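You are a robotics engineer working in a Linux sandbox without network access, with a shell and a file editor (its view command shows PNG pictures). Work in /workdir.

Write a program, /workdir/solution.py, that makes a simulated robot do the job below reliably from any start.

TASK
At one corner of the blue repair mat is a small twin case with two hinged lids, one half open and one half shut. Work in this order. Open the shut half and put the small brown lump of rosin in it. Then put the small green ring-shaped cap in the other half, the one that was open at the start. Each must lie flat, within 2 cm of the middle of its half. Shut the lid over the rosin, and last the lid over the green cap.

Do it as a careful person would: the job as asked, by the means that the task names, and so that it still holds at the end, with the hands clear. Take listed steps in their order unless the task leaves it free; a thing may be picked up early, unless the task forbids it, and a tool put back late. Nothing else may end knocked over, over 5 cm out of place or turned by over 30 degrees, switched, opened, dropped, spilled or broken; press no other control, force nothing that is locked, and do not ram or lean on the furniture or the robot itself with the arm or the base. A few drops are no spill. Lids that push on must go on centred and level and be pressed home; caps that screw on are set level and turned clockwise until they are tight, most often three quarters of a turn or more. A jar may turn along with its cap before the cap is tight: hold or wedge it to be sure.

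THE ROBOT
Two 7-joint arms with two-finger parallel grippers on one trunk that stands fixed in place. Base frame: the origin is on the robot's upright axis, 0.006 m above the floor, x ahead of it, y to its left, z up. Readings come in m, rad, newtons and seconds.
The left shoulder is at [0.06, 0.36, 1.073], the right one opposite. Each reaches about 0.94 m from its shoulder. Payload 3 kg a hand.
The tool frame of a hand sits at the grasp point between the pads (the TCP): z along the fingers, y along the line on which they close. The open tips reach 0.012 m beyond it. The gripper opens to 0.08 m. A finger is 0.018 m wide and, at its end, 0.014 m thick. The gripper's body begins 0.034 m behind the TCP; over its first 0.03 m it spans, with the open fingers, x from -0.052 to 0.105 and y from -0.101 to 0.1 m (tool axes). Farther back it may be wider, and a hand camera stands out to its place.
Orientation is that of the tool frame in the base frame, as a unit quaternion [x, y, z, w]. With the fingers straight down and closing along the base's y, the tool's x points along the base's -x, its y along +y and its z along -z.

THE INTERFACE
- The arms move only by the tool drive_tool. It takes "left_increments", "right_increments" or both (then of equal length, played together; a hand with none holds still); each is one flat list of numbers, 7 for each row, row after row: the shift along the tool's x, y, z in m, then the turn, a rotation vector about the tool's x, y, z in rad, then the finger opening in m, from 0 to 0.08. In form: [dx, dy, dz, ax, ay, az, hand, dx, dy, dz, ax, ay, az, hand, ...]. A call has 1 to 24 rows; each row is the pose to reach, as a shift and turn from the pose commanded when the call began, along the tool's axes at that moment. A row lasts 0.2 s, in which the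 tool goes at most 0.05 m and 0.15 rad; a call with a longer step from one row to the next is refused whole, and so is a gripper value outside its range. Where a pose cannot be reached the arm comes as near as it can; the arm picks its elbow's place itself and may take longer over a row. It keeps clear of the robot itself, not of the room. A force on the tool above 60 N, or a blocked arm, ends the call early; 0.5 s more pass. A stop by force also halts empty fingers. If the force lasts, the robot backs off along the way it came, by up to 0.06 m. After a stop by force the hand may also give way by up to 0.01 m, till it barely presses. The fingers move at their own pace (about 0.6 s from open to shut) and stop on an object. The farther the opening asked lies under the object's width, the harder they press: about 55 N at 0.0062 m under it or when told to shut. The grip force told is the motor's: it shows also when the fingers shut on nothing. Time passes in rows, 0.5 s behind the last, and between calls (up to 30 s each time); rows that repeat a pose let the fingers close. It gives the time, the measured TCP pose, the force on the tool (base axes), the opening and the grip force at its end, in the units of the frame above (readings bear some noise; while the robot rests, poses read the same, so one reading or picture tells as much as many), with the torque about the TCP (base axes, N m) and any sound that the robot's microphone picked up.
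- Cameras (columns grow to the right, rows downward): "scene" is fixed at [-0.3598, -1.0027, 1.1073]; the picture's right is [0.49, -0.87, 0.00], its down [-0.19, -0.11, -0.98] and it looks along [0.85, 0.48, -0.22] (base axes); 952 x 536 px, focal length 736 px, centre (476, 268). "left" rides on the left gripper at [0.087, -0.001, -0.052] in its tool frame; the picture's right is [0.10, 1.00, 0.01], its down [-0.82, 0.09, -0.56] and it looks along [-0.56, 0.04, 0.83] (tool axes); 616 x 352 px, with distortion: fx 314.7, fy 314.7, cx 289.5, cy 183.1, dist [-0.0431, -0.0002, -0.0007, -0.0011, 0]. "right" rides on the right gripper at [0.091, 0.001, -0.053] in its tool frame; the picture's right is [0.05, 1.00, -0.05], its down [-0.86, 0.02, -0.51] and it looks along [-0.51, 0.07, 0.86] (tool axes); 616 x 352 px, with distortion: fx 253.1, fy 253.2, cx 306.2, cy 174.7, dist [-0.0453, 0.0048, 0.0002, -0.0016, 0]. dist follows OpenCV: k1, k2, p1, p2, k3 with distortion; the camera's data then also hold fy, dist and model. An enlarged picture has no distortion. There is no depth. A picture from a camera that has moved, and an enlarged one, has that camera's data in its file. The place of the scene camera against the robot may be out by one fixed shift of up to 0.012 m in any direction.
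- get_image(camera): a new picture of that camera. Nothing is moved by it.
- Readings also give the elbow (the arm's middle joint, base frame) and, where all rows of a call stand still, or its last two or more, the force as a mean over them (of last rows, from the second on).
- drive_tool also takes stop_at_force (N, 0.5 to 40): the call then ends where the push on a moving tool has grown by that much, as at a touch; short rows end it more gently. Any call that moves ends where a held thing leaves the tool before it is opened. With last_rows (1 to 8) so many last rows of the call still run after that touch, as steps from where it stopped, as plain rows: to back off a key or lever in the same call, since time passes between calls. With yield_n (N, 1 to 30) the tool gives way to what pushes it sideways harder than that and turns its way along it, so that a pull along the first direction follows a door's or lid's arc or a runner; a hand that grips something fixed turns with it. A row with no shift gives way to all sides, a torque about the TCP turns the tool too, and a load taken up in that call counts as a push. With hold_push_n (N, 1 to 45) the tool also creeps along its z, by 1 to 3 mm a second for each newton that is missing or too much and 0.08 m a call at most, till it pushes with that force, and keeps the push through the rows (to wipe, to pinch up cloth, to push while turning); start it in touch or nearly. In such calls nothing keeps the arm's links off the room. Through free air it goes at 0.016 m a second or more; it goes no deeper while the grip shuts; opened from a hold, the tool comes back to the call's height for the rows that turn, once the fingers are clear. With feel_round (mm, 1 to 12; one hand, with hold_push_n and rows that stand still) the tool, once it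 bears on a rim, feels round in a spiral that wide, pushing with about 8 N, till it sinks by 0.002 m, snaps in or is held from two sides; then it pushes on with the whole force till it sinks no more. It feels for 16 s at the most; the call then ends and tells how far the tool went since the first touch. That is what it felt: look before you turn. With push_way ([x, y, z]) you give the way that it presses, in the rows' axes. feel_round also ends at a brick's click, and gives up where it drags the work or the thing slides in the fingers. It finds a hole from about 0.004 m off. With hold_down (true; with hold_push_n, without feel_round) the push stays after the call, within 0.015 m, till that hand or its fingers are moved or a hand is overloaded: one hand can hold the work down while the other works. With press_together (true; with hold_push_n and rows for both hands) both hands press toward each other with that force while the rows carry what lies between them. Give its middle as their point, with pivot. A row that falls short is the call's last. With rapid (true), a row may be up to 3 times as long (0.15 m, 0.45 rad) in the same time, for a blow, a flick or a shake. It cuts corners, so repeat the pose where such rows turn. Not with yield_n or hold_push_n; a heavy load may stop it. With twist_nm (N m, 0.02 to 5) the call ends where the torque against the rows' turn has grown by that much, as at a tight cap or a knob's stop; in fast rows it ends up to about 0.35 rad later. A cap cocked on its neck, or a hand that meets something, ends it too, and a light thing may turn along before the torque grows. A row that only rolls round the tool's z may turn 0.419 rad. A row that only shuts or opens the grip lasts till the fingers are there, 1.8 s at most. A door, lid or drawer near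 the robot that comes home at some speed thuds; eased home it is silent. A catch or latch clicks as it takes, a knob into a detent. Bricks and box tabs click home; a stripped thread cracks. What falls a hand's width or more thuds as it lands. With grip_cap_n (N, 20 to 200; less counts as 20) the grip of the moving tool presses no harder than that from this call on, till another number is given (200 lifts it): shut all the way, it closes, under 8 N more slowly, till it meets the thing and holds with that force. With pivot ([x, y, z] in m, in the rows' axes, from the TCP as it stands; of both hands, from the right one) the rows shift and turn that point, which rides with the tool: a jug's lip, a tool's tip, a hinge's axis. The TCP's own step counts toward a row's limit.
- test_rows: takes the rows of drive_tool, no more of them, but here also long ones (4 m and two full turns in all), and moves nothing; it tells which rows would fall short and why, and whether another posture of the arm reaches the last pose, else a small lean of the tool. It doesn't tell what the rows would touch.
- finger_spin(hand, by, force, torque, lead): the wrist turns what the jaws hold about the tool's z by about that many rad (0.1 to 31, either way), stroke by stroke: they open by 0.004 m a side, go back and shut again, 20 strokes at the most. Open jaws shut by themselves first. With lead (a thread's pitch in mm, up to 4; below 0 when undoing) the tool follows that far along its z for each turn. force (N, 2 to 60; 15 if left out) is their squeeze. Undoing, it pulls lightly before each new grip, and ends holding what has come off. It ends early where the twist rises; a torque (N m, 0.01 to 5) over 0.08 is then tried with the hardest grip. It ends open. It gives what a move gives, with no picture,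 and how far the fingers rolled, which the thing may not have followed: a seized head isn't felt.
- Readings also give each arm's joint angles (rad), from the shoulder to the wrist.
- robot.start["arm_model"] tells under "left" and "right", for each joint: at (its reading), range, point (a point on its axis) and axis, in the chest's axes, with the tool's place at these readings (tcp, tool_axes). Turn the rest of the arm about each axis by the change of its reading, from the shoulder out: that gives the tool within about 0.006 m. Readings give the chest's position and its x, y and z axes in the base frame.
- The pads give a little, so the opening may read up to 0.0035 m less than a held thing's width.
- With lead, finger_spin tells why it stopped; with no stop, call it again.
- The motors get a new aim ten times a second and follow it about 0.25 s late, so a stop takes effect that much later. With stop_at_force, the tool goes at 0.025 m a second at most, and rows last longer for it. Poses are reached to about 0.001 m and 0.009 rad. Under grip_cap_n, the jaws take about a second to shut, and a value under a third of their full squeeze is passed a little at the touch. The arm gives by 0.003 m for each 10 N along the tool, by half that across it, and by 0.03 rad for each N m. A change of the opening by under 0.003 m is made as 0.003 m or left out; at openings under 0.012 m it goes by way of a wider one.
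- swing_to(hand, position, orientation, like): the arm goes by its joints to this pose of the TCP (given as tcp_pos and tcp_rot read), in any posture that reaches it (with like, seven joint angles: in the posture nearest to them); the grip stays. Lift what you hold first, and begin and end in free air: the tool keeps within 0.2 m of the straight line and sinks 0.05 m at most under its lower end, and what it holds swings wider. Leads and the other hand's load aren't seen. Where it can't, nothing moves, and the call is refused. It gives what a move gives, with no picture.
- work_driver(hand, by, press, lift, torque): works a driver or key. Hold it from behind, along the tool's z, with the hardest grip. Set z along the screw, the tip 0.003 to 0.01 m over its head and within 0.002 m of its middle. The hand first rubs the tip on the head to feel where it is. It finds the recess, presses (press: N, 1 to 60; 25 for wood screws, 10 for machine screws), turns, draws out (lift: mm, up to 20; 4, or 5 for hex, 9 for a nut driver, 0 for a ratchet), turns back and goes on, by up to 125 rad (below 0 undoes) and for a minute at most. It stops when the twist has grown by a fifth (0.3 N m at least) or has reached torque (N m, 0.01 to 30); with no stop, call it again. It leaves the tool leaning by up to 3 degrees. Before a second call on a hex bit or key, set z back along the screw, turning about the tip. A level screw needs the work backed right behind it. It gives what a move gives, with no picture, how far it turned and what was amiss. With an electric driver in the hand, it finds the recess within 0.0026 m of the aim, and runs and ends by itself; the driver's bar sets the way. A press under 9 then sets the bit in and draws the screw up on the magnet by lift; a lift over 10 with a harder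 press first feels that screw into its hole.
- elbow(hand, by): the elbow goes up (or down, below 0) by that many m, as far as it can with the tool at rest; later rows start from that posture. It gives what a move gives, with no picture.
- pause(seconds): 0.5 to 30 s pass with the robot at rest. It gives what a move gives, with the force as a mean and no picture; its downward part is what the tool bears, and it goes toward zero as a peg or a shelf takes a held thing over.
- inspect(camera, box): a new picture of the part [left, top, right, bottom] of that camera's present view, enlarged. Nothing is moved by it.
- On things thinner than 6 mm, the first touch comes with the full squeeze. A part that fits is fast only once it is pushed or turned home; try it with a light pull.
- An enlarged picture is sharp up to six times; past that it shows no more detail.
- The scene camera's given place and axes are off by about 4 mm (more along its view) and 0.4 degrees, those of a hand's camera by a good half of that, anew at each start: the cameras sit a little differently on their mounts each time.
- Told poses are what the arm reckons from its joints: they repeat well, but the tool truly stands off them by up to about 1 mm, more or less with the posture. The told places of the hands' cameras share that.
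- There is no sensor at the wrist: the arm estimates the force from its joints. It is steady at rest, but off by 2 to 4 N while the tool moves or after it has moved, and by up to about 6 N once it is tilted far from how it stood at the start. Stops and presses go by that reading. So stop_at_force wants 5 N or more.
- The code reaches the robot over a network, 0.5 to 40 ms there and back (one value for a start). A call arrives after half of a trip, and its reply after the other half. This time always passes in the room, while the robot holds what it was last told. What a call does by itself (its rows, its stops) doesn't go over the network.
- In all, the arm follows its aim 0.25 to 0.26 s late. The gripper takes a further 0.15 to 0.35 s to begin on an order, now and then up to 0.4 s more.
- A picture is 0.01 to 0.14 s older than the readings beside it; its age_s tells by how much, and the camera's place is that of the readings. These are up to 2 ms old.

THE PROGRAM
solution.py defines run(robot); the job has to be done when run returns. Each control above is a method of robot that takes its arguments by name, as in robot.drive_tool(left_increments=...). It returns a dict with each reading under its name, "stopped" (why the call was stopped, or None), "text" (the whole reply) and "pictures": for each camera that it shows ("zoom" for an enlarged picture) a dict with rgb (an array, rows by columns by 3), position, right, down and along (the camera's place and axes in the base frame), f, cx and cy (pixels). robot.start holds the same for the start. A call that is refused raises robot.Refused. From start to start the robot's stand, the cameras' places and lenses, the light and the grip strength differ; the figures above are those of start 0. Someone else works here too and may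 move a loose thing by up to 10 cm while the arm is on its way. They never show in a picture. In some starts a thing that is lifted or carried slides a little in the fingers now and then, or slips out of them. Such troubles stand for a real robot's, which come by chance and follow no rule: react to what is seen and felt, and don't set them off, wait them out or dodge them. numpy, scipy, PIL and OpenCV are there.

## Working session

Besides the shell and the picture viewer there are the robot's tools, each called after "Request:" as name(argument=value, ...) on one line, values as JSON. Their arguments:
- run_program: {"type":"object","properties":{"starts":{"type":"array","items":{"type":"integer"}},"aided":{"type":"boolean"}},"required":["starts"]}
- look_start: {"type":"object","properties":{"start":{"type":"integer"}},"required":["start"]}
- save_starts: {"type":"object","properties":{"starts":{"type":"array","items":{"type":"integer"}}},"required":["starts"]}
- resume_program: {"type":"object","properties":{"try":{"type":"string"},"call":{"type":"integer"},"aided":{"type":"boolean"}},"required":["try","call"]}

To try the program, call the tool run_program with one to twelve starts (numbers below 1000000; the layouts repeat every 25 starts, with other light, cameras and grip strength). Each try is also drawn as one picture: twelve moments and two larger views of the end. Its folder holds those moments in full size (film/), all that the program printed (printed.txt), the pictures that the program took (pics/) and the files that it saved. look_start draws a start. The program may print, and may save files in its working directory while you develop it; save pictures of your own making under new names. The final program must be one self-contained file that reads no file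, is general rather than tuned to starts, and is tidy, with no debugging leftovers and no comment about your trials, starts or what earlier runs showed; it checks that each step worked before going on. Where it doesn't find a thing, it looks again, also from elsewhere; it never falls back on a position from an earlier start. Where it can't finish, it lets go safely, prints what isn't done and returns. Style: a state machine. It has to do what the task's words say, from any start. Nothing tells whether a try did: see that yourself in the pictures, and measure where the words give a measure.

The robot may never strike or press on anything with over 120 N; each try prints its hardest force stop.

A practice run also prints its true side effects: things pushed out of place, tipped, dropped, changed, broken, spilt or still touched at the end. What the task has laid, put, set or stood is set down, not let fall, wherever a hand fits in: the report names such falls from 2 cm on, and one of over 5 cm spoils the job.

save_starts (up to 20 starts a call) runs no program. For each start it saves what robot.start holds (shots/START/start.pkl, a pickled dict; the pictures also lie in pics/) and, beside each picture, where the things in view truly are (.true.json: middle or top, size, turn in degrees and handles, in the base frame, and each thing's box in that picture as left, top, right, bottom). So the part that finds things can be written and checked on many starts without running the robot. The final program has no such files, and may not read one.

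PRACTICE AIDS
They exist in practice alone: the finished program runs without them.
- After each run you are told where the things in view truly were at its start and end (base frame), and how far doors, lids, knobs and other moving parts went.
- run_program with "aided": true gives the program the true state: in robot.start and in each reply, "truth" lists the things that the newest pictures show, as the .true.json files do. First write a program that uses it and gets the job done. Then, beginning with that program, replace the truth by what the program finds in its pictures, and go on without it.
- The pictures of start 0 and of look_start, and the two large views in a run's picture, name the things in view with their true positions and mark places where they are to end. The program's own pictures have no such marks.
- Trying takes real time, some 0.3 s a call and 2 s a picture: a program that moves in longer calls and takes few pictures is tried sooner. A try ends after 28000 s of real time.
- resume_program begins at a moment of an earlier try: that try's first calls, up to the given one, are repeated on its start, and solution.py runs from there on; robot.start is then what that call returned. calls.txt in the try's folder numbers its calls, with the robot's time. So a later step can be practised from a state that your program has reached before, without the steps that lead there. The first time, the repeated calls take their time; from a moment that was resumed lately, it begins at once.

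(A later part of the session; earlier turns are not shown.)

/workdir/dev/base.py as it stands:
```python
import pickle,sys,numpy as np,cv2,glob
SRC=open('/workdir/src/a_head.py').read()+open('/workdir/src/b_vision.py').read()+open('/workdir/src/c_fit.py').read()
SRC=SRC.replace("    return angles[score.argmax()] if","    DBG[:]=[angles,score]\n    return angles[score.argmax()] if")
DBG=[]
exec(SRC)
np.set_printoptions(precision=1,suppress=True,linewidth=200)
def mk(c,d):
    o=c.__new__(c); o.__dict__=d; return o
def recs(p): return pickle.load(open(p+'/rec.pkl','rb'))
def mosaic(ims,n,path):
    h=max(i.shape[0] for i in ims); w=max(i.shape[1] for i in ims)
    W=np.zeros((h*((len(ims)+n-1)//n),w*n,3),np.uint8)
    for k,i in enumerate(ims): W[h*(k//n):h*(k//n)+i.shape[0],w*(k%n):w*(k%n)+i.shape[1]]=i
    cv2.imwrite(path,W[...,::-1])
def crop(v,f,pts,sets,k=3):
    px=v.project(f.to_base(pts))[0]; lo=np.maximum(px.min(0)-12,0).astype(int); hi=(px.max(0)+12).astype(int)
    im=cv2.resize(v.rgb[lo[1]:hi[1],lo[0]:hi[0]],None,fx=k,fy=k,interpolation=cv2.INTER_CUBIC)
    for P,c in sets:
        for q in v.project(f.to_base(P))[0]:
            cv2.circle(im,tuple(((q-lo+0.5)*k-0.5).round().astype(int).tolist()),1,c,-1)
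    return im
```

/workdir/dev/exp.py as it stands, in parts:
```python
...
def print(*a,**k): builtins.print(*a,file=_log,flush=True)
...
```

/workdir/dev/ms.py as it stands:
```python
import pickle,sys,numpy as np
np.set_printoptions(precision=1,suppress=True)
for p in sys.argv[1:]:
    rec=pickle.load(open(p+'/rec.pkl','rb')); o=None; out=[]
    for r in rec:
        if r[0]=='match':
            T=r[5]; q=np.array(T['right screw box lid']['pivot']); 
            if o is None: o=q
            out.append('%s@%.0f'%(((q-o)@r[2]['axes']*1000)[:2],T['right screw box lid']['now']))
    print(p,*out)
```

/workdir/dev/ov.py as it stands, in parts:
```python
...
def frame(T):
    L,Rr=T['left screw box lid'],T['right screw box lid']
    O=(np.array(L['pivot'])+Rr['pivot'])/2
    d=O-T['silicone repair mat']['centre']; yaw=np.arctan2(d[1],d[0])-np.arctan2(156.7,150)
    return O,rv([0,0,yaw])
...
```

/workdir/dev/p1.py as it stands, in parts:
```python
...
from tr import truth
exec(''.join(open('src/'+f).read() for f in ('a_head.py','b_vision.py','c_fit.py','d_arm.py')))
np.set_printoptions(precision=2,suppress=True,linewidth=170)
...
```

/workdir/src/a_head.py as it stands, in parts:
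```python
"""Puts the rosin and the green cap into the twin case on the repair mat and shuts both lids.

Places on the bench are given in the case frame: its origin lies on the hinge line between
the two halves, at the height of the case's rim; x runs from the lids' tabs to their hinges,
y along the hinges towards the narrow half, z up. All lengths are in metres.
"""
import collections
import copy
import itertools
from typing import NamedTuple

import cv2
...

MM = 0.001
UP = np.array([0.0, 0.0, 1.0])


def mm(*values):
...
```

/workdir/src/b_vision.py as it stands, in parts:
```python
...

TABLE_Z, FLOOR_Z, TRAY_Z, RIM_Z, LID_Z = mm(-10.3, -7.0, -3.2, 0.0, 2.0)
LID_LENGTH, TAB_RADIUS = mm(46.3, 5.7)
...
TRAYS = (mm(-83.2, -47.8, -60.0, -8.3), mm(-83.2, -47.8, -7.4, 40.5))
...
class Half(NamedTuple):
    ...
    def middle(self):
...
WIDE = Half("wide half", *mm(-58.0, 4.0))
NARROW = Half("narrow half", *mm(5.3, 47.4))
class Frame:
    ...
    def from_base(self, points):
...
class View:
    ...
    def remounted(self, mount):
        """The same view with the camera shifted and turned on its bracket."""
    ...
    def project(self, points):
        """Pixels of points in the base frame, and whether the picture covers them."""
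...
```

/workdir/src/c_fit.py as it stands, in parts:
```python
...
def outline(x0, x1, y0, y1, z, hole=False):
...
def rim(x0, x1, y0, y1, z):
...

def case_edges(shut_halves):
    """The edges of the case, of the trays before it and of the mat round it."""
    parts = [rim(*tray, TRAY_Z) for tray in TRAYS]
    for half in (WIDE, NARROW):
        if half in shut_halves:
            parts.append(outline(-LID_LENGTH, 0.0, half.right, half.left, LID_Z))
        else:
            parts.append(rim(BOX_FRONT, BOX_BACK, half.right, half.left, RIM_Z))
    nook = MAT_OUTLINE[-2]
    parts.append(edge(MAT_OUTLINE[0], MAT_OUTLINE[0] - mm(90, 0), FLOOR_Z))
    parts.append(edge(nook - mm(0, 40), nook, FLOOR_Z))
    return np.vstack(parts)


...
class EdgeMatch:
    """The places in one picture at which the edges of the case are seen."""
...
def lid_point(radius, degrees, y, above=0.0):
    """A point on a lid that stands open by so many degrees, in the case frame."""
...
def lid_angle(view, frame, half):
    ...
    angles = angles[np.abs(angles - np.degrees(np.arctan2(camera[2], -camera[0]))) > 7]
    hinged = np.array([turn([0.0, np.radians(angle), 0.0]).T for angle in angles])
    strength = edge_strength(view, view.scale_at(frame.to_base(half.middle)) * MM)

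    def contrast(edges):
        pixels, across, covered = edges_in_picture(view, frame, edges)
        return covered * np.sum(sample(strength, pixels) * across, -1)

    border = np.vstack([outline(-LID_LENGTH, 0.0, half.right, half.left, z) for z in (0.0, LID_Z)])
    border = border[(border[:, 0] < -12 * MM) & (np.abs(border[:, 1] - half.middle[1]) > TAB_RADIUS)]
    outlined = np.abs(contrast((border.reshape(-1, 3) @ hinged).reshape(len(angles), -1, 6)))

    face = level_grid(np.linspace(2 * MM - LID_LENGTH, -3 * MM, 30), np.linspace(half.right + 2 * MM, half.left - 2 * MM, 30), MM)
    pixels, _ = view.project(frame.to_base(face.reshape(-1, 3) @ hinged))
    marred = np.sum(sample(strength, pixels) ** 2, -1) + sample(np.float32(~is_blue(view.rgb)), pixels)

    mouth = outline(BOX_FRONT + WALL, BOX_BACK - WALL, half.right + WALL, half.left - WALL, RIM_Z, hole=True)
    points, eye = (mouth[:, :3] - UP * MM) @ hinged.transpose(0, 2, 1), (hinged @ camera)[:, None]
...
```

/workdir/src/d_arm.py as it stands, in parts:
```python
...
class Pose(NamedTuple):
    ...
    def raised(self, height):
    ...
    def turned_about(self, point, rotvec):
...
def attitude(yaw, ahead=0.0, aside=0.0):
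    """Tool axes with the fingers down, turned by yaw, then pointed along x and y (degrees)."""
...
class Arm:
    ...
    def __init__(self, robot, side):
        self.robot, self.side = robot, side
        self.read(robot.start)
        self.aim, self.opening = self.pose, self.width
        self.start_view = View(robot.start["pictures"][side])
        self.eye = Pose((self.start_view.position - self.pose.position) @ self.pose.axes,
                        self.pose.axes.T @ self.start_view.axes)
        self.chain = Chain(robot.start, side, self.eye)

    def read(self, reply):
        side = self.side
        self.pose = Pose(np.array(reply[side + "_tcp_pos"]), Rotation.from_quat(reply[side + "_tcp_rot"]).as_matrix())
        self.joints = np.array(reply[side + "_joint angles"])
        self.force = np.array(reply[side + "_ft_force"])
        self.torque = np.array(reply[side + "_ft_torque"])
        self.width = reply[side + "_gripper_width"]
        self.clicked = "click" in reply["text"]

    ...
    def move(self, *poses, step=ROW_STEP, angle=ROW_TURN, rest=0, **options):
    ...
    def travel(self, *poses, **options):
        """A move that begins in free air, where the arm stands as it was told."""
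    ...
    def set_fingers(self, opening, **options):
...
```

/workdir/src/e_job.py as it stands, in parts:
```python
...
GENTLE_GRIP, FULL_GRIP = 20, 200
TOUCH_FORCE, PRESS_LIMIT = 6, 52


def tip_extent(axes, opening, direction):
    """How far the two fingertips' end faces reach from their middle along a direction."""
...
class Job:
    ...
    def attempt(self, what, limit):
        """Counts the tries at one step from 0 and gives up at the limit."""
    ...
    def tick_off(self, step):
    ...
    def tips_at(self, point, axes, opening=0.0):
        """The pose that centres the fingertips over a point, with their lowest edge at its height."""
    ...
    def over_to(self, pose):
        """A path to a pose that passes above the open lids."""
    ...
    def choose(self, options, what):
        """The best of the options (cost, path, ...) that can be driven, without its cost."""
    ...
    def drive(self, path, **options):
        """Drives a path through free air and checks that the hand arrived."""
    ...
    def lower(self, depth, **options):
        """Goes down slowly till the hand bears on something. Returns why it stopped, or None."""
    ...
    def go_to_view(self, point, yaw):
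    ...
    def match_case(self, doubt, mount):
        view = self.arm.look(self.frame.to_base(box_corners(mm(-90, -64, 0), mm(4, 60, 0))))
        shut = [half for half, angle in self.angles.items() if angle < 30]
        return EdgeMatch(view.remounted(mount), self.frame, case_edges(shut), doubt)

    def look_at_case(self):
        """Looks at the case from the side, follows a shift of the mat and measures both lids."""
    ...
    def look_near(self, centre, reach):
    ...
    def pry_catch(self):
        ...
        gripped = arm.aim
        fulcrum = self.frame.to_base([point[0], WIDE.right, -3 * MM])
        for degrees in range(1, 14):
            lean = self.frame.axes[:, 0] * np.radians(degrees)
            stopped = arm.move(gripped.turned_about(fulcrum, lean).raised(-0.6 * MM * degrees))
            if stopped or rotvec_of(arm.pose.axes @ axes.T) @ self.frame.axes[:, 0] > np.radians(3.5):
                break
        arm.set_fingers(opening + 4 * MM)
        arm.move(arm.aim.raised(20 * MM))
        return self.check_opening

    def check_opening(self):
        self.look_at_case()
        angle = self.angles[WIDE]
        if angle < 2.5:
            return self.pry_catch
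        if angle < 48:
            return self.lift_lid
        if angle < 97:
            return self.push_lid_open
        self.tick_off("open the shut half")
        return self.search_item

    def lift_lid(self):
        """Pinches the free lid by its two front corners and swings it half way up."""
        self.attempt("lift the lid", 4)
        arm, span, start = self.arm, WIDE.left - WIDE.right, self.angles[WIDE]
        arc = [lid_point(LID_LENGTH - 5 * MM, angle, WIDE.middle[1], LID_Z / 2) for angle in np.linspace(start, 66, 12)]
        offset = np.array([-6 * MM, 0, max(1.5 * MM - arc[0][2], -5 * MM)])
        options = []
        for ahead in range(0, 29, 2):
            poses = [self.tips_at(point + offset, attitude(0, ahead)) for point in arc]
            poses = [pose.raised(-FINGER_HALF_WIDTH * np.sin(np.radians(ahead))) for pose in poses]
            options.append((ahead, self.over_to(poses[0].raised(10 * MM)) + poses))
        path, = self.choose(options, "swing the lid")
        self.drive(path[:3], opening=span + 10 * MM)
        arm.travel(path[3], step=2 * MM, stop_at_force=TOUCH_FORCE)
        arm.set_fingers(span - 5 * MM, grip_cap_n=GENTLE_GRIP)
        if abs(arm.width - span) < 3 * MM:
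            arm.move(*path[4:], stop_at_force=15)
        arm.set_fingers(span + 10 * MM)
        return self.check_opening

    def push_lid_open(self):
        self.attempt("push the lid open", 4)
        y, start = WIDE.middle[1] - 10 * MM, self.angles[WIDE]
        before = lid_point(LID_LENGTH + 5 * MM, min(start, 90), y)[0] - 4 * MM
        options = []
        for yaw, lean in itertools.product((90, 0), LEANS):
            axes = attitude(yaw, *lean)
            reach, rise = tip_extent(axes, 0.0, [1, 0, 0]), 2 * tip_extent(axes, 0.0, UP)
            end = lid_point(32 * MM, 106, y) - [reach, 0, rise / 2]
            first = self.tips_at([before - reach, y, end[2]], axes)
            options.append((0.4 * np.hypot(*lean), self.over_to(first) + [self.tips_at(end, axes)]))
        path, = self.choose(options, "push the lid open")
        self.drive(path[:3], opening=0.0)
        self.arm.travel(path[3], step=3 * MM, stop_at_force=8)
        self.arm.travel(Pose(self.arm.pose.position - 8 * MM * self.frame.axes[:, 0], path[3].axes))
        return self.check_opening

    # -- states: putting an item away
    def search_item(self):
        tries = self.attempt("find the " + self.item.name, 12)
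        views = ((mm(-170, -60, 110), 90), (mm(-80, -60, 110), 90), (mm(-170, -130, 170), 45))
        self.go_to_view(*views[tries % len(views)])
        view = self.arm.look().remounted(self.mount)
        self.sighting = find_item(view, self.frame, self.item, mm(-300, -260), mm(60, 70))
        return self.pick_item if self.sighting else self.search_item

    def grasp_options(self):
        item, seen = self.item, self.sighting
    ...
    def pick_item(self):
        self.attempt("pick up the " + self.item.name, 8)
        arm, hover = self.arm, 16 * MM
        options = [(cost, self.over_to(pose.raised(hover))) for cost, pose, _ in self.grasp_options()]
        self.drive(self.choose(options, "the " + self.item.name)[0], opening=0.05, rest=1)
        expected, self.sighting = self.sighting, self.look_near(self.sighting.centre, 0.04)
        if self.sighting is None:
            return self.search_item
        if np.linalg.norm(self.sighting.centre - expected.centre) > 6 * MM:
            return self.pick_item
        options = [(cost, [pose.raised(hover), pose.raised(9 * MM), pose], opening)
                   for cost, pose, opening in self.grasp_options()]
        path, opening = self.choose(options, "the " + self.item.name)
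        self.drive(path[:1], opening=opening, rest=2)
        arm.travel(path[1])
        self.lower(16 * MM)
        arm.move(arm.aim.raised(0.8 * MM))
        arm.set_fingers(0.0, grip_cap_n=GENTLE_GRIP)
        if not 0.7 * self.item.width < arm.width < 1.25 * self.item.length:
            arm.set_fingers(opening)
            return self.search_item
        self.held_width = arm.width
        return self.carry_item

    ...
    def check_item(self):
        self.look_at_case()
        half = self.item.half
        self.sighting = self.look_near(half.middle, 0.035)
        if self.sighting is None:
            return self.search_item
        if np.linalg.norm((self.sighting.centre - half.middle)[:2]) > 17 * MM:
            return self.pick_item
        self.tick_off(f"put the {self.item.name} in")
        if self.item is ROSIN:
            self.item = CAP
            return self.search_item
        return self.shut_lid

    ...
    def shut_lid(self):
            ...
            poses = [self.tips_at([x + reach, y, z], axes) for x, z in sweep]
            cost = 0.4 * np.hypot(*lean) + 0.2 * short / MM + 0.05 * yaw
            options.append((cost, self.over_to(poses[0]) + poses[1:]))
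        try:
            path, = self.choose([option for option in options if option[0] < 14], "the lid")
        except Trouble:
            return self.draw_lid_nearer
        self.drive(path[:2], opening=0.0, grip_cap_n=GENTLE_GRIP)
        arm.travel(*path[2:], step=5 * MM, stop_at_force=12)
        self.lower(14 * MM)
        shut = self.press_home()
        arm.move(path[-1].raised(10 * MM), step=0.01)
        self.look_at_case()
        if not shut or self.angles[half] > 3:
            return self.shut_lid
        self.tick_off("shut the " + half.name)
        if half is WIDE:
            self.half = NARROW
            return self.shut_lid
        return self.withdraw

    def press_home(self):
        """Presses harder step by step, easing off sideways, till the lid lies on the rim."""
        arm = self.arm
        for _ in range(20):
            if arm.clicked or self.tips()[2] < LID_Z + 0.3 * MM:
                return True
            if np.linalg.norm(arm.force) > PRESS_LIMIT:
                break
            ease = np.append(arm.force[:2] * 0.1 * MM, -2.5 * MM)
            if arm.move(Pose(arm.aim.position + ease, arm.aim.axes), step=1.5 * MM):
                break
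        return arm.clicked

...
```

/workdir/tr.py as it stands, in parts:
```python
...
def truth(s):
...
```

View /workdir/m1.png

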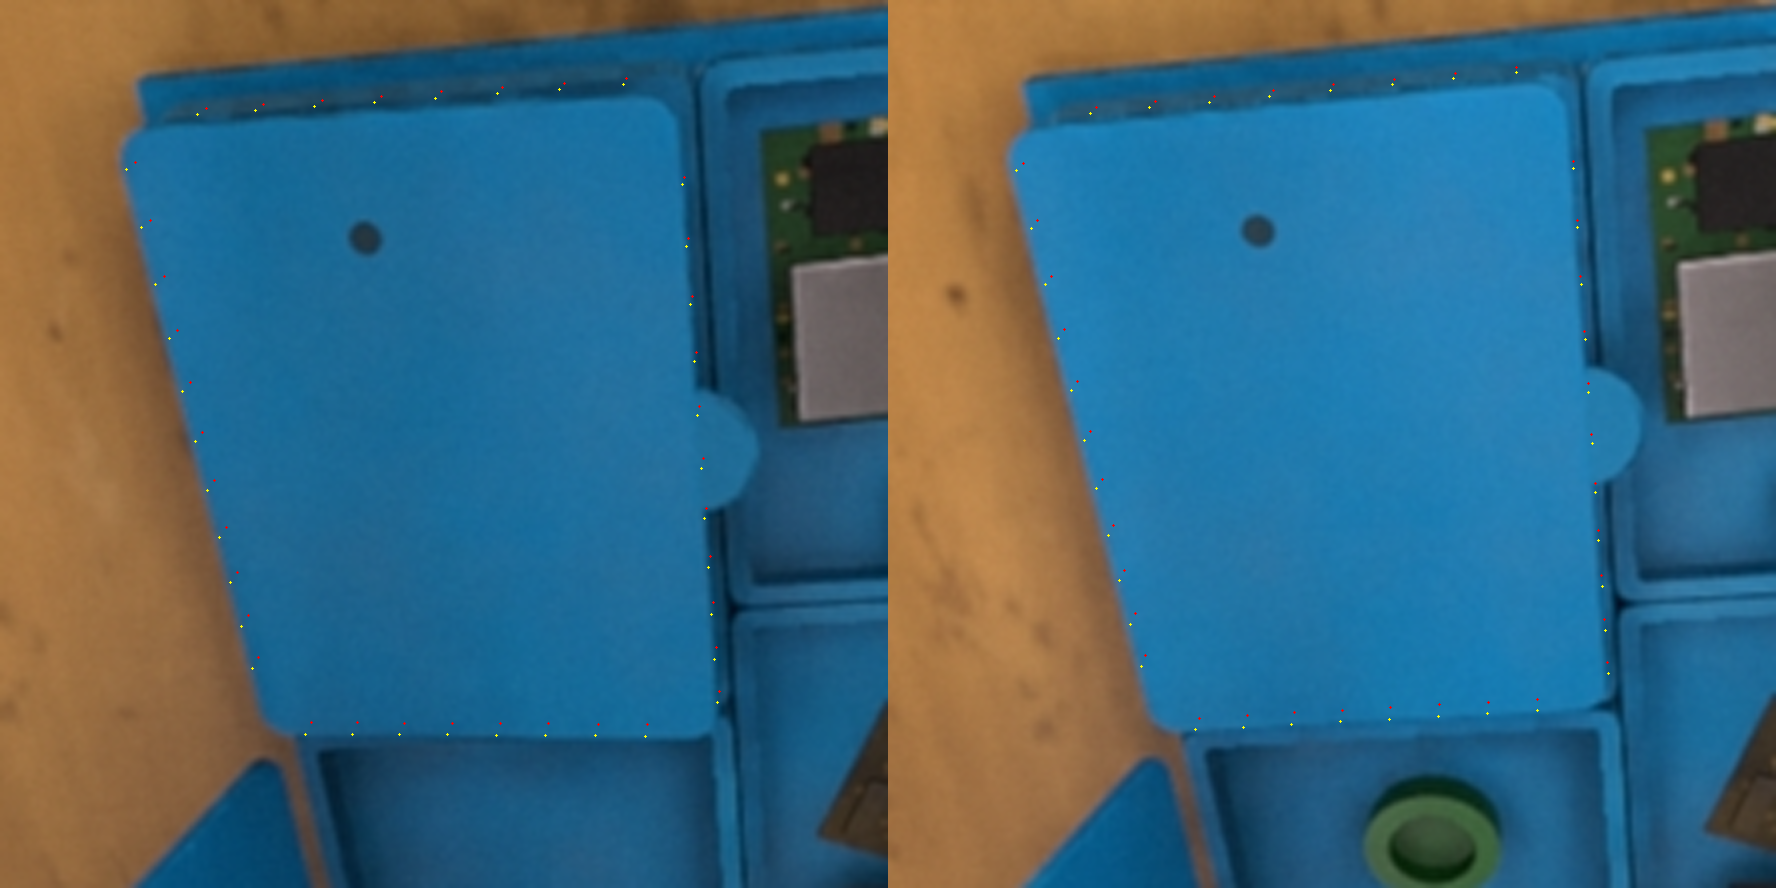

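```bash
cd /workdir && cat > dev/i1.py <<'E'
exec(open('dev/base.py').read())
ims=[]
for p in sys.argv[1:]:
  for r in recs(p):
    if r[0]!='item' or not r[6]: continue
    v=mk(View,r[1]); f=mk(Frame,r[2]); t=r[6]; c=f.from_base(t['centre'])
    print(r[3],t['size'],f.from_base(v.position)*1000-c*1000)
    im=crop(v,f,c+mm([-16,-16,0],[16,16,0],[16,-16,0],[-16,16,0]),[(c[None],(255,0,0))],4)
    ims.append(cv2.resize(im,(400,400*im.shape[0]//im.shape[1]),interpolation=cv2.INTER_CUBIC))
mosaic(ims,3,'m1.png')
E
python3 dev/i1.py runs/011_start1; python3 - <<'E'
from tr import truth
for s in list(range(15))+[25,26,31,56]:
    T=truth(s); print(s,[T.get(n,{}).get('size') for n in ('right screw box lid','silicone repair mat','rosin lump','green tube cap')],[T.get(n,{}).get('tilt') for n in ('rosin lump','green tube cap')])
E
```

```text
rosin [0.018, 0.014, 0.006] [-25.7 -68.9 172.7]
rosin [0.018, 0.014, 0.006] [ 21.3 -79.5  69.6]
rosin [0.018, 0.014, 0.006] [-20.3 -60.4 132.2]
green cap [0.015, 0.015, 0.004] [ 42.7 -58.8 172.9]
green cap [0.015, 0.015, 0.004] [  2.5 -82.9  73. ]
green cap [0.015, 0.015, 0.004] [ -23.5 -111.8  133.3]
0 [None, [0.45, 0.3, 0.012], [0.016, 0.012, 0.006], [0.015, 0.015, 0.004]] [0, 0]
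1 [None, [0.45, 0.3, 0.012], [0.018, 0.014, 0.006], [0.015, 0.015, 0.004]] [0, 0]
2 [None, [0.45, 0.3, 0.012], [0.017, 0.012, 0.006], [0.015, 0.015, 0.004]] [0, 0]
3 [None, [0.45, 0.3, 0.012], [0.016, 0.012, 0.006], [0.015, 0.015, 0.004]] [0, 0]
4 [None, [0.45, 0.3, 0.012], [0.018, 0.014, 0.006], [0.015, 0.015, 0.004]] [0, 0]
5 [None, [0.45, 0.3, 0.012], [0.017, 0.013, 0.006], [0.015, 0.015, 0.004]] [0, 0]
6 [None, [0.45, 0.3, 0.012], [0.016, 0.012, 0.006], [0.015, 0.015, 0.004]] [0, 0]
7 [None, [0.45, 0.3, 0.012], [0.016, 0.012, 0.006], [0.015, 0.015, 0.004]] [0, 0]
8 [None, [0.45, 0.3, 0.012], [0.017, 0.013, 0.006], [0.015, 0.015, 0.004]] [0, 0]
9 [None, [0.45, 0.3, 0.012], [0.018, 0.013, 0.006], [0.015, 0.015, 0.004]] [0, 0]
10 [None, [0.45, 0.3, 0.012], [0.017, 0.013, 0.006], [0.015, 0.015, 0.004]] [0, 0]
11 [None, [0.45, 0.3, 0.012], [0.017, 0.012, 0.006], [0.015, 0.015, 0.004]] [0, 0]
12 [None, [0.45, 0.3, 0.012], [0.019, 0.014, 0.006], [0.015, 0.015, 0.004]] [0, 0]
13 [None, [0.45, 0.3, 0.012], [0.016, 0.012, 0.006], [0.015, 0.015, 0.004]] [0, 0]
14 [None, [0.45, 0.3, 0.012], [0.019, 0.014, 0.006], [0.015, 0.015, 0.004]] [0, 0]
25 [None, [0.45, 0.3, 0.012], [0.016, 0.012, 0.006], [0.015, 0.015, 0.004]] [0, 0]
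26 [None, [0.45, 0.3, 0.012], [0.018, 0.014, 0.006], [0.015, 0.015, 0.004]] [0, 0]
31 [None, [0.45, 0.3, 0.012], [0.016, 0.012, 0.006], [0.015, 0.015, 0.004]] [0, 0]
56 [None, [0.45, 0.3, 0.012], [0.016, 0.012, 0.006], [0.015, 0.015, 0.004]] [0, 0]
```

View /workdir/m1.png

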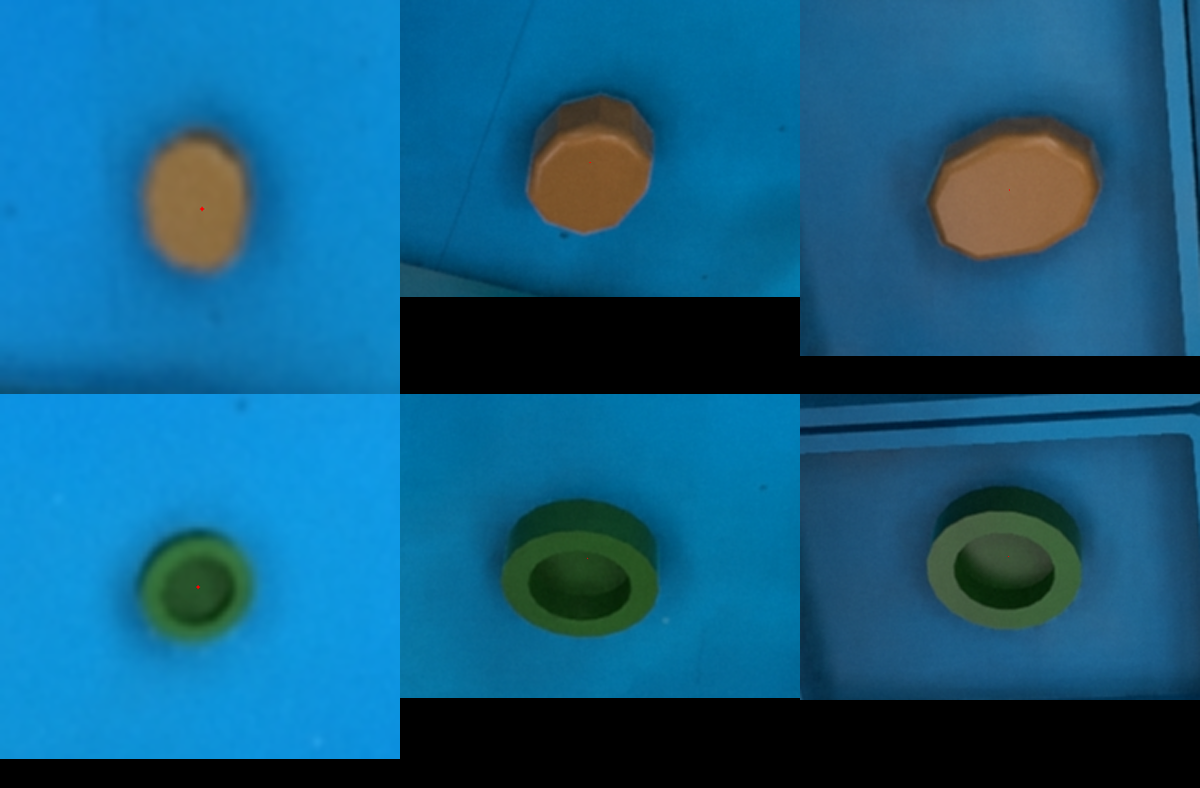

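```bash
cd /workdir && python3 - <<'E'
def sub(path,old,new,count=1):
    s=open(path).read(); assert old in s,(path,old); open(path,'w').write(s.replace(old,new,count))
def between(path,a,b,new):
    s=open(path).read(); i=s.index(a); j=s.index(b,i); open(path,'w').write(s[:i]+new+s[j:])
B,C,D,J='src/b_vision.py','src/c_fit.py','src/d_arm.py','src/e_job.py'
sub(B,'-10.3, -7.0, -3.2','-10.3, -6.5, -3.2')
sub(C,'''def case_edges(shut_halves):
    """The edges of the case, of the trays before it and of the mat round it."""
    parts = [rim(*tray, TRAY_Z) for tray in TRAYS]
    for half in (WIDE, NARROW):
        if half in shut_halves:
            parts.append(outline(-LID_LENGTH, 0.0, half.right, half.left, LID_Z))
        else:
''','''def case_edges(lid_angles):
    """The edges of the case, of the trays before it and of the mat round it."""
    parts = [rim(*tray, TRAY_Z) for tray in TRAYS]
    for half, angle in lid_angles.items():
        if angle < 1:
            parts.append(outline(-LID_LENGTH, 0.0, half.right, half.left, LID_Z))
        elif angle > 80:
''')
sub(C,'''    border = np.vstack([outline(-LID_LENGTH, 0.0, half.right, half.left, z) for z in (0.0, LID_Z)])
''','''    border = outline(-LID_LENGTH, 0.0, half.right, half.left, LID_Z)
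''')
sub(J,'''        shut = [half for half, angle in self.angles.items() if angle < 30]
        return EdgeMatch(view.remounted(mount), self.frame, case_edges(shut), doubt)''','''        return EdgeMatch(view.remounted(mount), self.frame, case_edges(self.angles), doubt)''')
sub(J,'''        arm.move(arm.aim.raised(20 * MM))
''','''        arm.move(arm.aim.raised(20 * MM))
        self.angles[WIDE] = AJAR
''')
sub(J,'TOUCH_FORCE, PRESS_LIMIT = 6, 52\n','TOUCH_FORCE, PRESS_LIMIT = 6, 52\nAJAR, STEEP, WIDE_OPEN = 5.0, 60.0, 106.0\n')
sub(J,'if angle < 48:','if angle < STEEP - 8:')
between(J,'    def lift_lid','    def push_lid_open','''    def lift_lid(self):
        """Pinches the free lid by its front corners and turns with it as far as the arm allows."""
        self.attempt("lift the lid", 6)
        arm, span, start = self.arm, WIDE.left - WIDE.right, self.angles[WIDE]
        corner = lid_point(LID_LENGTH - 5 * MM, start, WIDE.middle[1], LID_Z / 2)
        options = []
        for ahead, end in itertools.product(range(0, 45, 4), np.arange(STEEP, start + 6, -4)):
            axes = attitude(0, ahead)
            x, y, z = corner + axes @ mm(-4, 0, 6) - UP * tip_extent(axes, 0.0, UP)
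            pinch = self.tips_at([x, y, max(z, RIM_Z + MM)], axes)
            arc = [pinch.turned_about(self.frame.origin, self.frame.axes[:, 1] * np.radians(degrees))
                   for degrees in np.linspace(0, end - start, 2 + int((end - start) / 4))]
            options.append((STEEP - end + 0.1 * abs(2 * ahead + start - end),
                            self.over_to(pinch.raised(10 * MM)) + arc, end))
        path, end = self.choose(options, "swing the lid")
        self.drive(path[:3], opening=span + 10 * MM)
        arm.travel(path[3], step=2 * MM, stop_at_force=TOUCH_FORCE)
        arm.set_fingers(span - 5 * MM, grip_cap_n=GENTLE_GRIP)
        if abs(arm.width - span) < 3 * MM:
            arm.move(*path[4:], stop_at_force=15)
            self.angles[WIDE] = end
        arm.set_fingers(span + 10 * MM)
        return self.check_opening

''')
sub(J,'lid_point(32 * MM, 106, y)','lid_point(32 * MM, WIDE_OPEN, y)')
sub(J,'''path[3].axes))
        return self.check_opening''','''path[3].axes))
        self.angles[WIDE] = WIDE_OPEN
        return self.check_opening''')
sub(J,'''        return self.pick_item if self.sighting else self.search_item

''','''        return self.measure_item if self.sighting else self.search_item

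    def measure_item(self):
        """Takes a close look from nearly straight above, where the item's height hardly matters."""
        x, y, _ = self.sighting.centre
        self.go_to_view([x, min(y + 45 * MM, -40 * MM), 90 * MM], 90)
        self.sighting = self.look_near(self.sighting.centre, 0.04)
        return self.pick_item if self.sighting else self.search_item

''')
sub(J,'''        expected, self.sighting = self.sighting, self.look_near(self.sighting.centre, 0.04)
        if self.sighting is None:
            return self.search_item
        if np.linalg.norm(self.sighting.centre - expected.centre) > 6 * MM:
            return self.pick_item
''','''        close = self.look_near(self.sighting.centre, 0.03)
        if close is None or np.linalg.norm(close.centre - self.sighting.centre) > 6 * MM:
            return self.search_item
''')
sub(J,'''> 17 * MM:
            return self.pick_item''','''> 17 * MM:
            return self.measure_item''')
sub(D,'''        self.clicked = "click" in reply["text"]''','''        self.clicked |= "click" in reply["text"]''')
sub(D,'''        self.read(robot.start)
''','''        self.clicked = False
        self.read(robot.start)
''')
sub(J,'''        arm.travel(*path[2:], step=5 * MM, stop_at_force=12)
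        self.lower(14 * MM)
        shut = self.press_home()
        arm.move(path[-1].raised(10 * MM), step=0.01)
        self.look_at_case()
        if not shut or self.angles[half] > 3:''','''        arm.clicked = False
        arm.travel(*path[2:], step=5 * MM, stop_at_force=12)
        self.lower(14 * MM)
        shut = self.press_home()
        arm.move(path[-1].raised(10 * MM), step=0.01)
        self.angles[half] = 0.0 if shut else AJAR
        self.look_at_case()
        if not shut or self.angles[half] > 8:''')
sub(J,'''        self.tick_off("shut the " + half.name)
''','''        self.angles[half] = 0.0
        self.tick_off("shut the " + half.name)
''')
sub(J,'LID_Z + 0.3 * MM','LID_Z + 0.6 * MM')
E
cat > dev/ed.py <<'E'
def sub(path,old,new,count=1):
    s=open(path).read(); assert old in s,(path,old); open(path,'w').write(s.replace(old,new,count))
def between(path,a,b,new):
    s=open(path).read(); i=s.index(a); j=s.index(b,i); open(path,'w').write(s[:i]+new+s[j:])
A,B,C,D,J=['/workdir/src/'+n for n in ('a_head.py','b_vision.py','c_fit.py','d_arm.py','e_job.py')]
H='/workdir/dev/hook.py'
E
./mk.sh dev/hook.py
```

```text
(no output)
```

Request:
run_program(starts=[0,1,4,6], aided=true)

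```text
start 0: the program ran to its end; ended at 185 s after 114 calls; force stops 0; side effects: none; picture: runs/012_start0/film.png
truly, at the start (base frame, m): right screw box lid middle [0.47, -0.758, 0.785], turned to -0.0 degrees (shut 0.0, open 110.0); rosin lump middle [0.408, -0.644, 0.781], turned -175.0 degrees; silicone repair mat middle [0.326, -0.647, 0.78], turned -173.0 degrees; green tube cap middle [0.394, -0.573, 0.78], turned -21.0 degrees; left screw box lid middle [0.527, -0.782, 0.807], turned to 107.2 degrees (shut 0.0, open 110.0); alcohol bottle cap middle [0.572, -0.602, 0.954], turned -79.0 degrees; alcohol bottle middle [0.572, -0.602, 0.864], turned -79.0 degrees; SIM tray middle [0.488, -0.593, 0.78], turned 174.0 degrees; phone back cover middle [0.474, -0.609, 0.782], turned -174.0 degrees; opened phone middle [0.228, -0.58, 0.783], turned -178.0 degrees; old phone battery middle [0.218, -0.581, 0.783], turned -178.0 degrees; camera module middle [0.477, -0.709, 0.78], turned 15.0 degrees; spare logic board middle [0.455, -0.717, 0.779], turned -172.0 degrees; board cover plate middle [0.532, -0.697, 0.781], turned 179.0 degrees; spare charging board middle [0.509, -0.708, 0.779], turned 163.0 degrees; yellow-capped screwdriver middle [0.115, -0.569, 0.782], turned 118.0 degrees
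truly, at the end (base frame, m): right screw box lid middle [0.47, -0.756, 0.785], turned to -0.0 degrees (shut 0.0, open 110.0); silicone repair mat middle [0.326, -0.646, 0.78], turned -173.0 degrees; left screw box lid middle [0.523, -0.75, 0.785], turned to -0.0 degrees (shut 0.0, open 110.0); alcohol bottle cap middle [0.572, -0.602, 0.954], turned -79.0 degrees; spare logic board middle [0.454, -0.715, 0.779], turned -172.0 degrees; phone back cover middle [0.473, -0.607, 0.782], turned -174.0 degrees; camera module middle [0.476, -0.708, 0.78], turned 16.0 degrees; SIM tray middle [0.487, -0.592, 0.78], turned 175.0 degrees; spare charging board middle [0.508, -0.707, 0.779], turned 164.0 degrees; alcohol bottle middle [0.572, -0.602, 0.864], turned -79.0 degrees; board cover plate middle [0.532, -0.695, 0.781], turned 180.0 degrees; opened phone middle [0.227, -0.579, 0.783], turned -178.0 degrees; old phone battery middle [0.216, -0.58, 0.783], turned -178.0 degrees; nozzle cap middle [0.175, -0.851, 0.892], turned 137.0 degrees; front camera module middle [0.149, -0.725, 0.78], turned -125.0 degrees; left desk drawer middle [0.298, -0.689, 0.677], slid to 0.0 (shut 0.0, open 0.31)
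truly, parts that move: right screw box lid turns from 0 (shut) to 110 (open) degrees: -0 at the start, -0 to 107.5 on the way, -0 at the end; left screw box lid turns from 0 (shut) to 110 (open) degrees: 107.2 at the start, -0 to 110 on the way, -0 at the end; left desk drawer slides from 0 (shut) to 310 (open) mm: 0 at the start, 0 to 0 on the way, 0 at the end
Done.

start 1: the program ran to its end; ended at 180 s after 118 calls; force stops 0; side effects: none; picture: runs/012_start1/film.png
truly, at the start (base frame, m): right screw box lid middle [0.639, 0.094, 0.794], turned to -0.0 degrees (shut 0.0, open 110.0); rosin lump middle [0.524, 0.034, 0.791], turned -86.0 degrees; silicone repair mat middle [0.526, -0.048, 0.79], turned -84.0 degrees; green tube cap middle [0.457, 0.019, 0.789], turned 117.0 degrees; left screw box lid middle [0.665, 0.151, 0.816], turned to 110.0 degrees (shut 0.0, open 110.0); alcohol bottle cap middle [0.476, 0.198, 0.964], turned 7.0 degrees; alcohol bottle middle [0.476, 0.198, 0.874], turned 7.0 degrees; nozzle cap middle [0.727, -0.202, 0.901], turned -134.0 degrees; old phone battery middle [0.457, -0.155, 0.793], turned -89.0 degrees; opened phone middle [0.457, -0.144, 0.793], turned -89.0 degrees; bamboo toothbrush middle [0.49, -0.251, 0.795], turned 33.0 degrees; SIM tray middle [0.474, 0.115, 0.79], turned -97.0 degrees; green screwdriver middle [0.495, -0.261, 0.792], turned -150.0 degrees; yellow-capped screwdriver middle [0.444, -0.257, 0.792], turned -153.0 degrees; vibration motor board middle [0.641, -0.2, 0.794], turned 6.0 degrees; front camera module middle [0.601, -0.225, 0.79], turned -36.0 degrees
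truly, at the end (base frame, m): right screw box lid middle [0.638, 0.092, 0.794], turned to 0.0 degrees (shut 0.0, open 110.0); rosin lump middle [0.635, 0.092, 0.79], turned -177.0 degrees; silicone repair mat middle [0.525, -0.049, 0.79], turned -84.0 degrees; green tube cap middle [0.629, 0.147, 0.789], turned 118.0 degrees; left screw box lid middle [0.632, 0.146, 0.794], turned to -0.0 degrees (shut 0.0, open 110.0); alcohol bottle cap middle [0.476, 0.198, 0.964], turned 7.0 degrees; spare logic board middle [0.596, 0.077, 0.789], turned -83.0 degrees; phone back cover middle [0.489, 0.099, 0.791], turned -85.0 degrees; camera module middle [0.589, 0.1, 0.789], turned 104.0 degrees; SIM tray middle [0.473, 0.113, 0.79], turned -97.0 degrees; spare charging board middle [0.589, 0.132, 0.789], turned -108.0 degrees; alcohol bottle middle [0.476, 0.198, 0.874], turned 7.0 degrees; board cover plate middle [0.578, 0.155, 0.791], turned -92.0 degrees; opened phone middle [0.456, -0.146, 0.793], turned -89.0 degrees; old phone battery middle [0.456, -0.157, 0.793], turned -89.0 degrees; antenna board middle [0.642, -0.188, 0.79], turned 7.0 degrees
truly, parts that move: right screw box lid turns from 0 (shut) to 110 (open) degrees: -0 at the start, -0 to 108.8 on the way, 0 at the end; left screw box lid turns from 0 (shut) to 110 (open) degrees: 110 at the start, -0 to 110 on the way, -0 at the end; left desk drawer slides from 0 (shut) to 310 (open) mm: 0 at the start, 0 to 0 on the way, 0 at the end
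Done.

start 4: the program ran to its end; ended at 44 s after 25 calls; force stops 0; side effects: none; picture: runs/012_start4/film.png
truly, at the start (base frame, m): right screw box lid middle [0.776, 0.307, 0.794], turned to -0.0 degrees (shut 0.0, open 110.0); rosin lump middle [0.654, 0.265, 0.79], turned -94.0 degrees; silicone repair mat middle [0.644, 0.184, 0.789], turned -93.0 degrees; green tube cap middle [0.58, 0.256, 0.789], turned -108.0 degrees; left screw box lid middle [0.807, 0.36, 0.817], turned to 101.8 degrees (shut 0.0, open 110.0); nozzle cap middle [0.819, 0.001, 0.901], turned -142.0 degrees; alcohol bottle cap middle [0.624, 0.435, 0.963], turned -16.0 degrees; laptop's Ctrl key middle [0.811, -0.044, 0.857], slid to -0.0 (shut 0.0, open 0.002); green screwdriver middle [0.582, -0.023, 0.791], turned -159.0 degrees; laptop's Fn key middle [0.81, -0.065, 0.857], slid to -0.0 (shut 0.0, open 0.002); bamboo toothbrush middle [0.578, -0.012, 0.794], turned 24.0 degrees; laptop's Home key middle [0.808, -0.086, 0.857], slid to -0.0 (shut 0.0, open 0.002); laptop's Shift key middle [0.83, -0.06, 0.865], slid to -0.0 (shut 0.0, open 0.002); yellow-capped screwdriver middle [0.531, -0.012, 0.791], turned -162.0 degrees; laptop's Alt key middle [0.807, -0.108, 0.857], slid to -0.0 (shut 0.0, open 0.002); front camera module middle [0.692, -0.003, 0.789], turned -44.0 degrees
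truly, at the end (base frame, m): right screw box lid middle [0.777, 0.307, 0.799], turned to 12.1 degrees (shut 0.0, open 110.0); rosin lump middle [0.654, 0.265, 0.79], turned -94.0 degrees; silicone repair mat middle [0.644, 0.184, 0.789], turned -93.0 degrees; green tube cap middle [0.579, 0.256, 0.789], turned -108.0 degrees; left screw box lid middle [0.807, 0.36, 0.817], turned to 101.8 degrees (shut 0.0, open 110.0); alcohol bottle cap middle [0.624, 0.435, 0.963], turned -16.0 degrees; spare logic board middle [0.733, 0.299, 0.788], turned -91.0 degrees; phone back cover middle [0.63, 0.336, 0.791], turned -93.0 degrees; camera module middle [0.729, 0.322, 0.789], turned 96.0 degrees; SIM tray middle [0.617, 0.352, 0.789], turned -105.0 degrees; spare charging board middle [0.734, 0.354, 0.789], turned -116.0 degrees; alcohol bottle middle [0.624, 0.435, 0.874], turned -16.0 degrees; board cover plate middle [0.727, 0.378, 0.791], turned -100.0 degrees; opened phone middle [0.561, 0.098, 0.792], turned -97.0 degrees; old phone battery middle [0.56, 0.087, 0.792], turned -97.0 degrees; antenna board middle [0.739, 0.03, 0.789], turned -1.0 degrees
truly, parts that move: right screw box lid turns from 0 (shut) to 110 (open) degrees: -0 at the start, -0 to 12.1 on the way, 12.1 at the end; left screw box lid turns from 0 (shut) to 110 (open) degrees: 101.8 at the start, 101.8 to 101.8 on the way, 101.8 at the end; laptop's Ctrl key slides from 0 (shut) to 2 (open) mm: -0 at the start, -0 to -0 on the way, -0 at the end; laptop's Fn key slides from 0 (shut) to 2 (open) mm: -0 at the start, -0 to -0 on the way, -0 at the end; laptop's Home key slides from 0 (shut) to 2 (open) mm: -0 at the start, -0 to -0 on the way, -0 at the end; laptop's Shift key slides from 0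 (shut) to 2 (open) mm: -0 at the start, -0 to -0 on the way, -0 at the end; laptop's Alt key slides from 0 (shut) to 2 (open) mm: -0 at the start, -0 to -0 on the way, -0 at the end; laptop lid turns from 0 (shut) to 130 (open) degrees: 122 at the start, 122 to 122 on the way, 122 at the end
Stopped: no clear way to swing the lid
Not done: open the shut half; put the rosin in; put the green cap in; shut the wide half; shut the narrow half

start 6: the program ran to its end; ended at 182 s after 118 calls; force stops 0; side effects: none; picture: runs/012_start6/film.png
truly, at the start (base frame, m): right screw box lid middle [0.873, -0.175, 0.792], turned to -0.0 degrees (shut 0.0, open 110.0); rosin lump middle [0.749, -0.138, 0.788], turned -130.0 degrees; silicone repair mat middle [0.693, -0.198, 0.787], turned -128.0 degrees; green tube cap middle [0.686, -0.103, 0.787], turned 16.0 degrees; left screw box lid middle [0.931, -0.152, 0.814], turned to 110.0 degrees (shut 0.0, open 110.0); nozzle cap middle [0.73, -0.449, 0.898], turned -178.0 degrees; laptop lid middle [0.691, -0.67, 1.006], turned to 122.0 degrees (shut 0.0, open 130.0); laptop's Alt key middle [0.657, -0.531, 0.855], slid to -0.0 (shut 0.0, open 0.002); laptop's Home key middle [0.671, -0.514, 0.855], slid to -0.0 (shut 0.0, open 0.002); laptop's Fn key middle [0.684, -0.498, 0.855], slid to -0.0 (shut 0.0, open 0.002); laptop's Z key middle [0.681, -0.532, 0.863], slid to -0.0 (shut 0.0, open 0.002); laptop's X key middle [0.667, -0.549, 0.863], slid to -0.0 (shut 0.0, open 0.002); laptop's Ctrl key middle [0.698, -0.482, 0.855], slid to -0.0 (shut 0.0, open 0.002); laptop's C key middle [0.653, -0.566, 0.863], slid to -0.0 (shut 0.0, open 0.002); laptop's Shift key middle [0.704, -0.504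, 0.863], slid to -0.0 (shut 0.0, open 0.002); laptop's Space key middle [0.615, -0.581, 0.855], slid to -0.0 (shut 0.0, open 0.002)
truly, at the end (base frame, m): right screw box lid middle [0.892, -0.192, 0.814], turned to 106.8 degrees (shut 0.0, open 110.0); rosin lump middle [0.866, -0.17, 0.788], turned 138.0 degrees; silicone repair mat middle [0.689, -0.197, 0.787], turned -128.0 degrees; green tube cap middle [0.682, -0.102, 0.787], turned 16.0 degrees; left screw box lid middle [0.927, -0.151, 0.814], turned to 110.0 degrees (shut 0.0, open 110.0); alcohol bottle cap middle [0.82, 0.018, 0.961], turned -42.0 degrees; spare logic board middle [0.829, -0.156, 0.786], turned -127.0 degrees; phone back cover middle [0.766, -0.066, 0.789], turned -129.0 degrees; camera module middle [0.839, -0.135, 0.786], turned 60.0 degrees; SIM tray middle [0.765, -0.045, 0.787], turned -141.0 degrees; spare charging board middle [0.861, -0.112, 0.786], turned -152.0 degrees; alcohol bottle middle [0.82, 0.018, 0.871], turned -42.0 degrees; board cover plate middle [0.87, -0.087, 0.788], turned -136.0 degrees; opened phone middle [0.572, -0.219, 0.79], turned -133.0 degrees; old phone battery middle [0.565, -0.227, 0.79], turned -133.0 degrees; toothpick middle [0.691, -0.375, 0.786], turned -44.0 degrees
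truly, parts that move: right screw box lid turns from 0 (shut) to 110 (open) degrees: -0 at the start, -0 to 106.8 on the way, 106.8 at the end; left screw box lid turns from 0 (shut) to 110 (open) degrees: 110 at the start, 110 to 110 on the way, 110 at the end; laptop lid turns from 0 (shut) to 130 (open) degrees: 122 at the start, 122 to 122 on the way, 122 at the end; laptop's Alt key slides from 0 (shut) to 2 (open) mm: -0 at the start, -0 to -0 on the way, -0 at the end; laptop's Home key slides from 0 (shut) to 2 (open) mm: -0 at the start, -0 to -0 on the way, -0 at the end; laptop's Fn key slides from 0 (shut) to 2 (open) mm: -0 at the start, -0 to -0 on the way, -0 at the end; laptop's Z key slides from 0 (shut) to 2 (open) mm: -0 at the start, -0 to -0 on the way, -0 at the end; laptop's X key slides from 0 (shut) to 2 (open) mm: -0 at the start, -0 to -0 on the way, -0 at the end
Stopped: could not find the rosin
Not done: put the rosin in; put the green cap in; shut the wide half; shut the narrow half
```

```bash
cd /workdir && ./lg 012_start4 choose_arm | cut -c1-130 | awk 'NR<=12 || /g4|lid/' | head -24; echo; ./lg 012_start6 lift_lid | grep -v "^ t" | head -24; python3 dev/ms.py runs/012_start{0,1,6}
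```

```text
STATE choose_arm t 0
 idle right [617.5 -101.9 1233.1] None
 t10.0 n13 tips [-110.6 -89.1 109.8] att [30. 0. -0.1] w79.9 g0 F [0.9 -2.2 1.3] M [0. 0.1 -0.1] q4 1.90 
STATE survey_case t 10.0
 t12.5 n6 tips [-43.8 -35.8 109.6] att [45.2 -0.2 0.1] w79.9 g0 F [0.5 -1.7 2.5] M [0.1 -0.1 -0.] q4 1.61 
 match 0.77 (([-3.4, -2.6, 3.6]), 0.1)
 t16.1 n12 tips [-39.9 -14.8 70.3] att [104.8 0. 0.3] w79.9 g0 F [1.4 0.6 1.6] M [-0.1 0.1 0.] q4 1.59 
 match 0.62 (([0.7, -3.6, 3.9]), -0.0)
 t20.9 n18 tips [-45.7 -35. 69.8] att [0.2 0.2 4.1] w79.9 g0 F [1.3 -1.2 0.3] M [0.2 0. 0.] q4 1.58 
 match 0.74 (([-4.7, -0.3, 3.4]), -0.1)
 fit (([-0.8, 0.4, 0.1]), -0.1) mount [0.8 1.5 5.1 -1.8 -1.9 0.2] res [0.5 0.4 0.5]
STATE pry_catch t 20.9
 lid wide half 10.5 true 12.1
 lid narrow half 99.0 true 101.8
STATE lift_lid t 39.8

STATE lift_lid t 37.7
STATE check_opening t 47.5
 match 0.62 (([-0.8, -0.1, -1.1]), 0.4)
 lid wide half 16.5 true 16.4
 lid narrow half 105.5 true 110.0
STATE lift_lid t 51.1
STATE check_opening t 61.3
 match 0.63 (([-0.4, 0. , -1.1]), 0.4)
 lid wide half 27.5 true 27.8
 lid narrow half 105.5 true 110.0
STATE lift_lid t 64.9
STATE check_opening t 75.3
 match 0.66 (([-0.4, 0.1, -1.]), 0.3)
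 lid wide half 39.5 true 40.0
 lid narrow half 105.5 true 110.0
STATE lift_lid t 79.0
STATE check_opening t 89.0
 match 0.69 (([-0.6, -0.4, -0.8]), 0.4)
 lid wide half 50.0 true 52.2
 lid narrow half 106.0 true 110.0
STATE lift_lid t 92.4
STATE check_opening t 102.1
 match 0.69 (([-0.3, 0.2, -0.6]), 0.4)
 lid wide half None true 61.5
runs/012_start0 [0. 0.]@-0 [0. 0.]@-0 [0. 0.]@-0 [0. 0.]@10 [0. 0.]@61 [0. 0.]@61 [0. 0.]@88 [0. 0.]@108 [0. 0.]@108 [-2.   0.2]@108 [-2.   0.3]@-0 [-2.   0.2]@-0
runs/012_start1 [0. 0.]@-0 [0. 0.]@-0 [0. 0.]@-0 [-0.1 -1. ]@7 [-1.2 -1.9]@47 [-1.2 -1.9]@60 [-1.2 -1.9]@109 [-1.2 -1.9]@109 [-1.2 -1.9]@109 [-1.2 -1.9]@0 [-1.2 -1.9]@0
runs/012_start6 [0. 0.]@-0 [0. 0.]@-0 [0. 0.]@-0 [-0.2 -1.4]@8 [-0.8 -0.6]@16 [-1.6 -1.2]@28 [-2.4 -1.8]@40 [-3.  -1.1]@52 [-3.8 -1.7]@62 [-3.8 -1.7]@62 [-3.8 -1.7]@107 [-3.8 -1.7]@107
```

```bash
cd /workdir && cat > dev/i2.py <<'E'
exec(open('dev/base.py').read())
ims=[]
for p in sys.argv[1:]:
  for r in recs(p):
    if r[0]!='item' or not r[6] or r[7]: continue
    v=mk(View,r[1]); f=mk(Frame,r[2]); t=r[6]; c=f.from_base(t['centre'])
    px,cov=v.project(np.array(t['centre']))
    if not cov: continue
    print(r[3],cv2.cvtColor(v.rgb,cv2.COLOR_RGB2HSV)[int(px[1]),int(px[0])])
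    ims.append(v.rgb)
mosaic(ims[:2],2,'m1.png')
E
python3 dev/i2.py runs/012_start6 | head -4
```

```text
rosin [ 15  93 124]
rosin [ 17  90 150]
rosin [ 17 121 141]
rosin [ 17 124 150]
```

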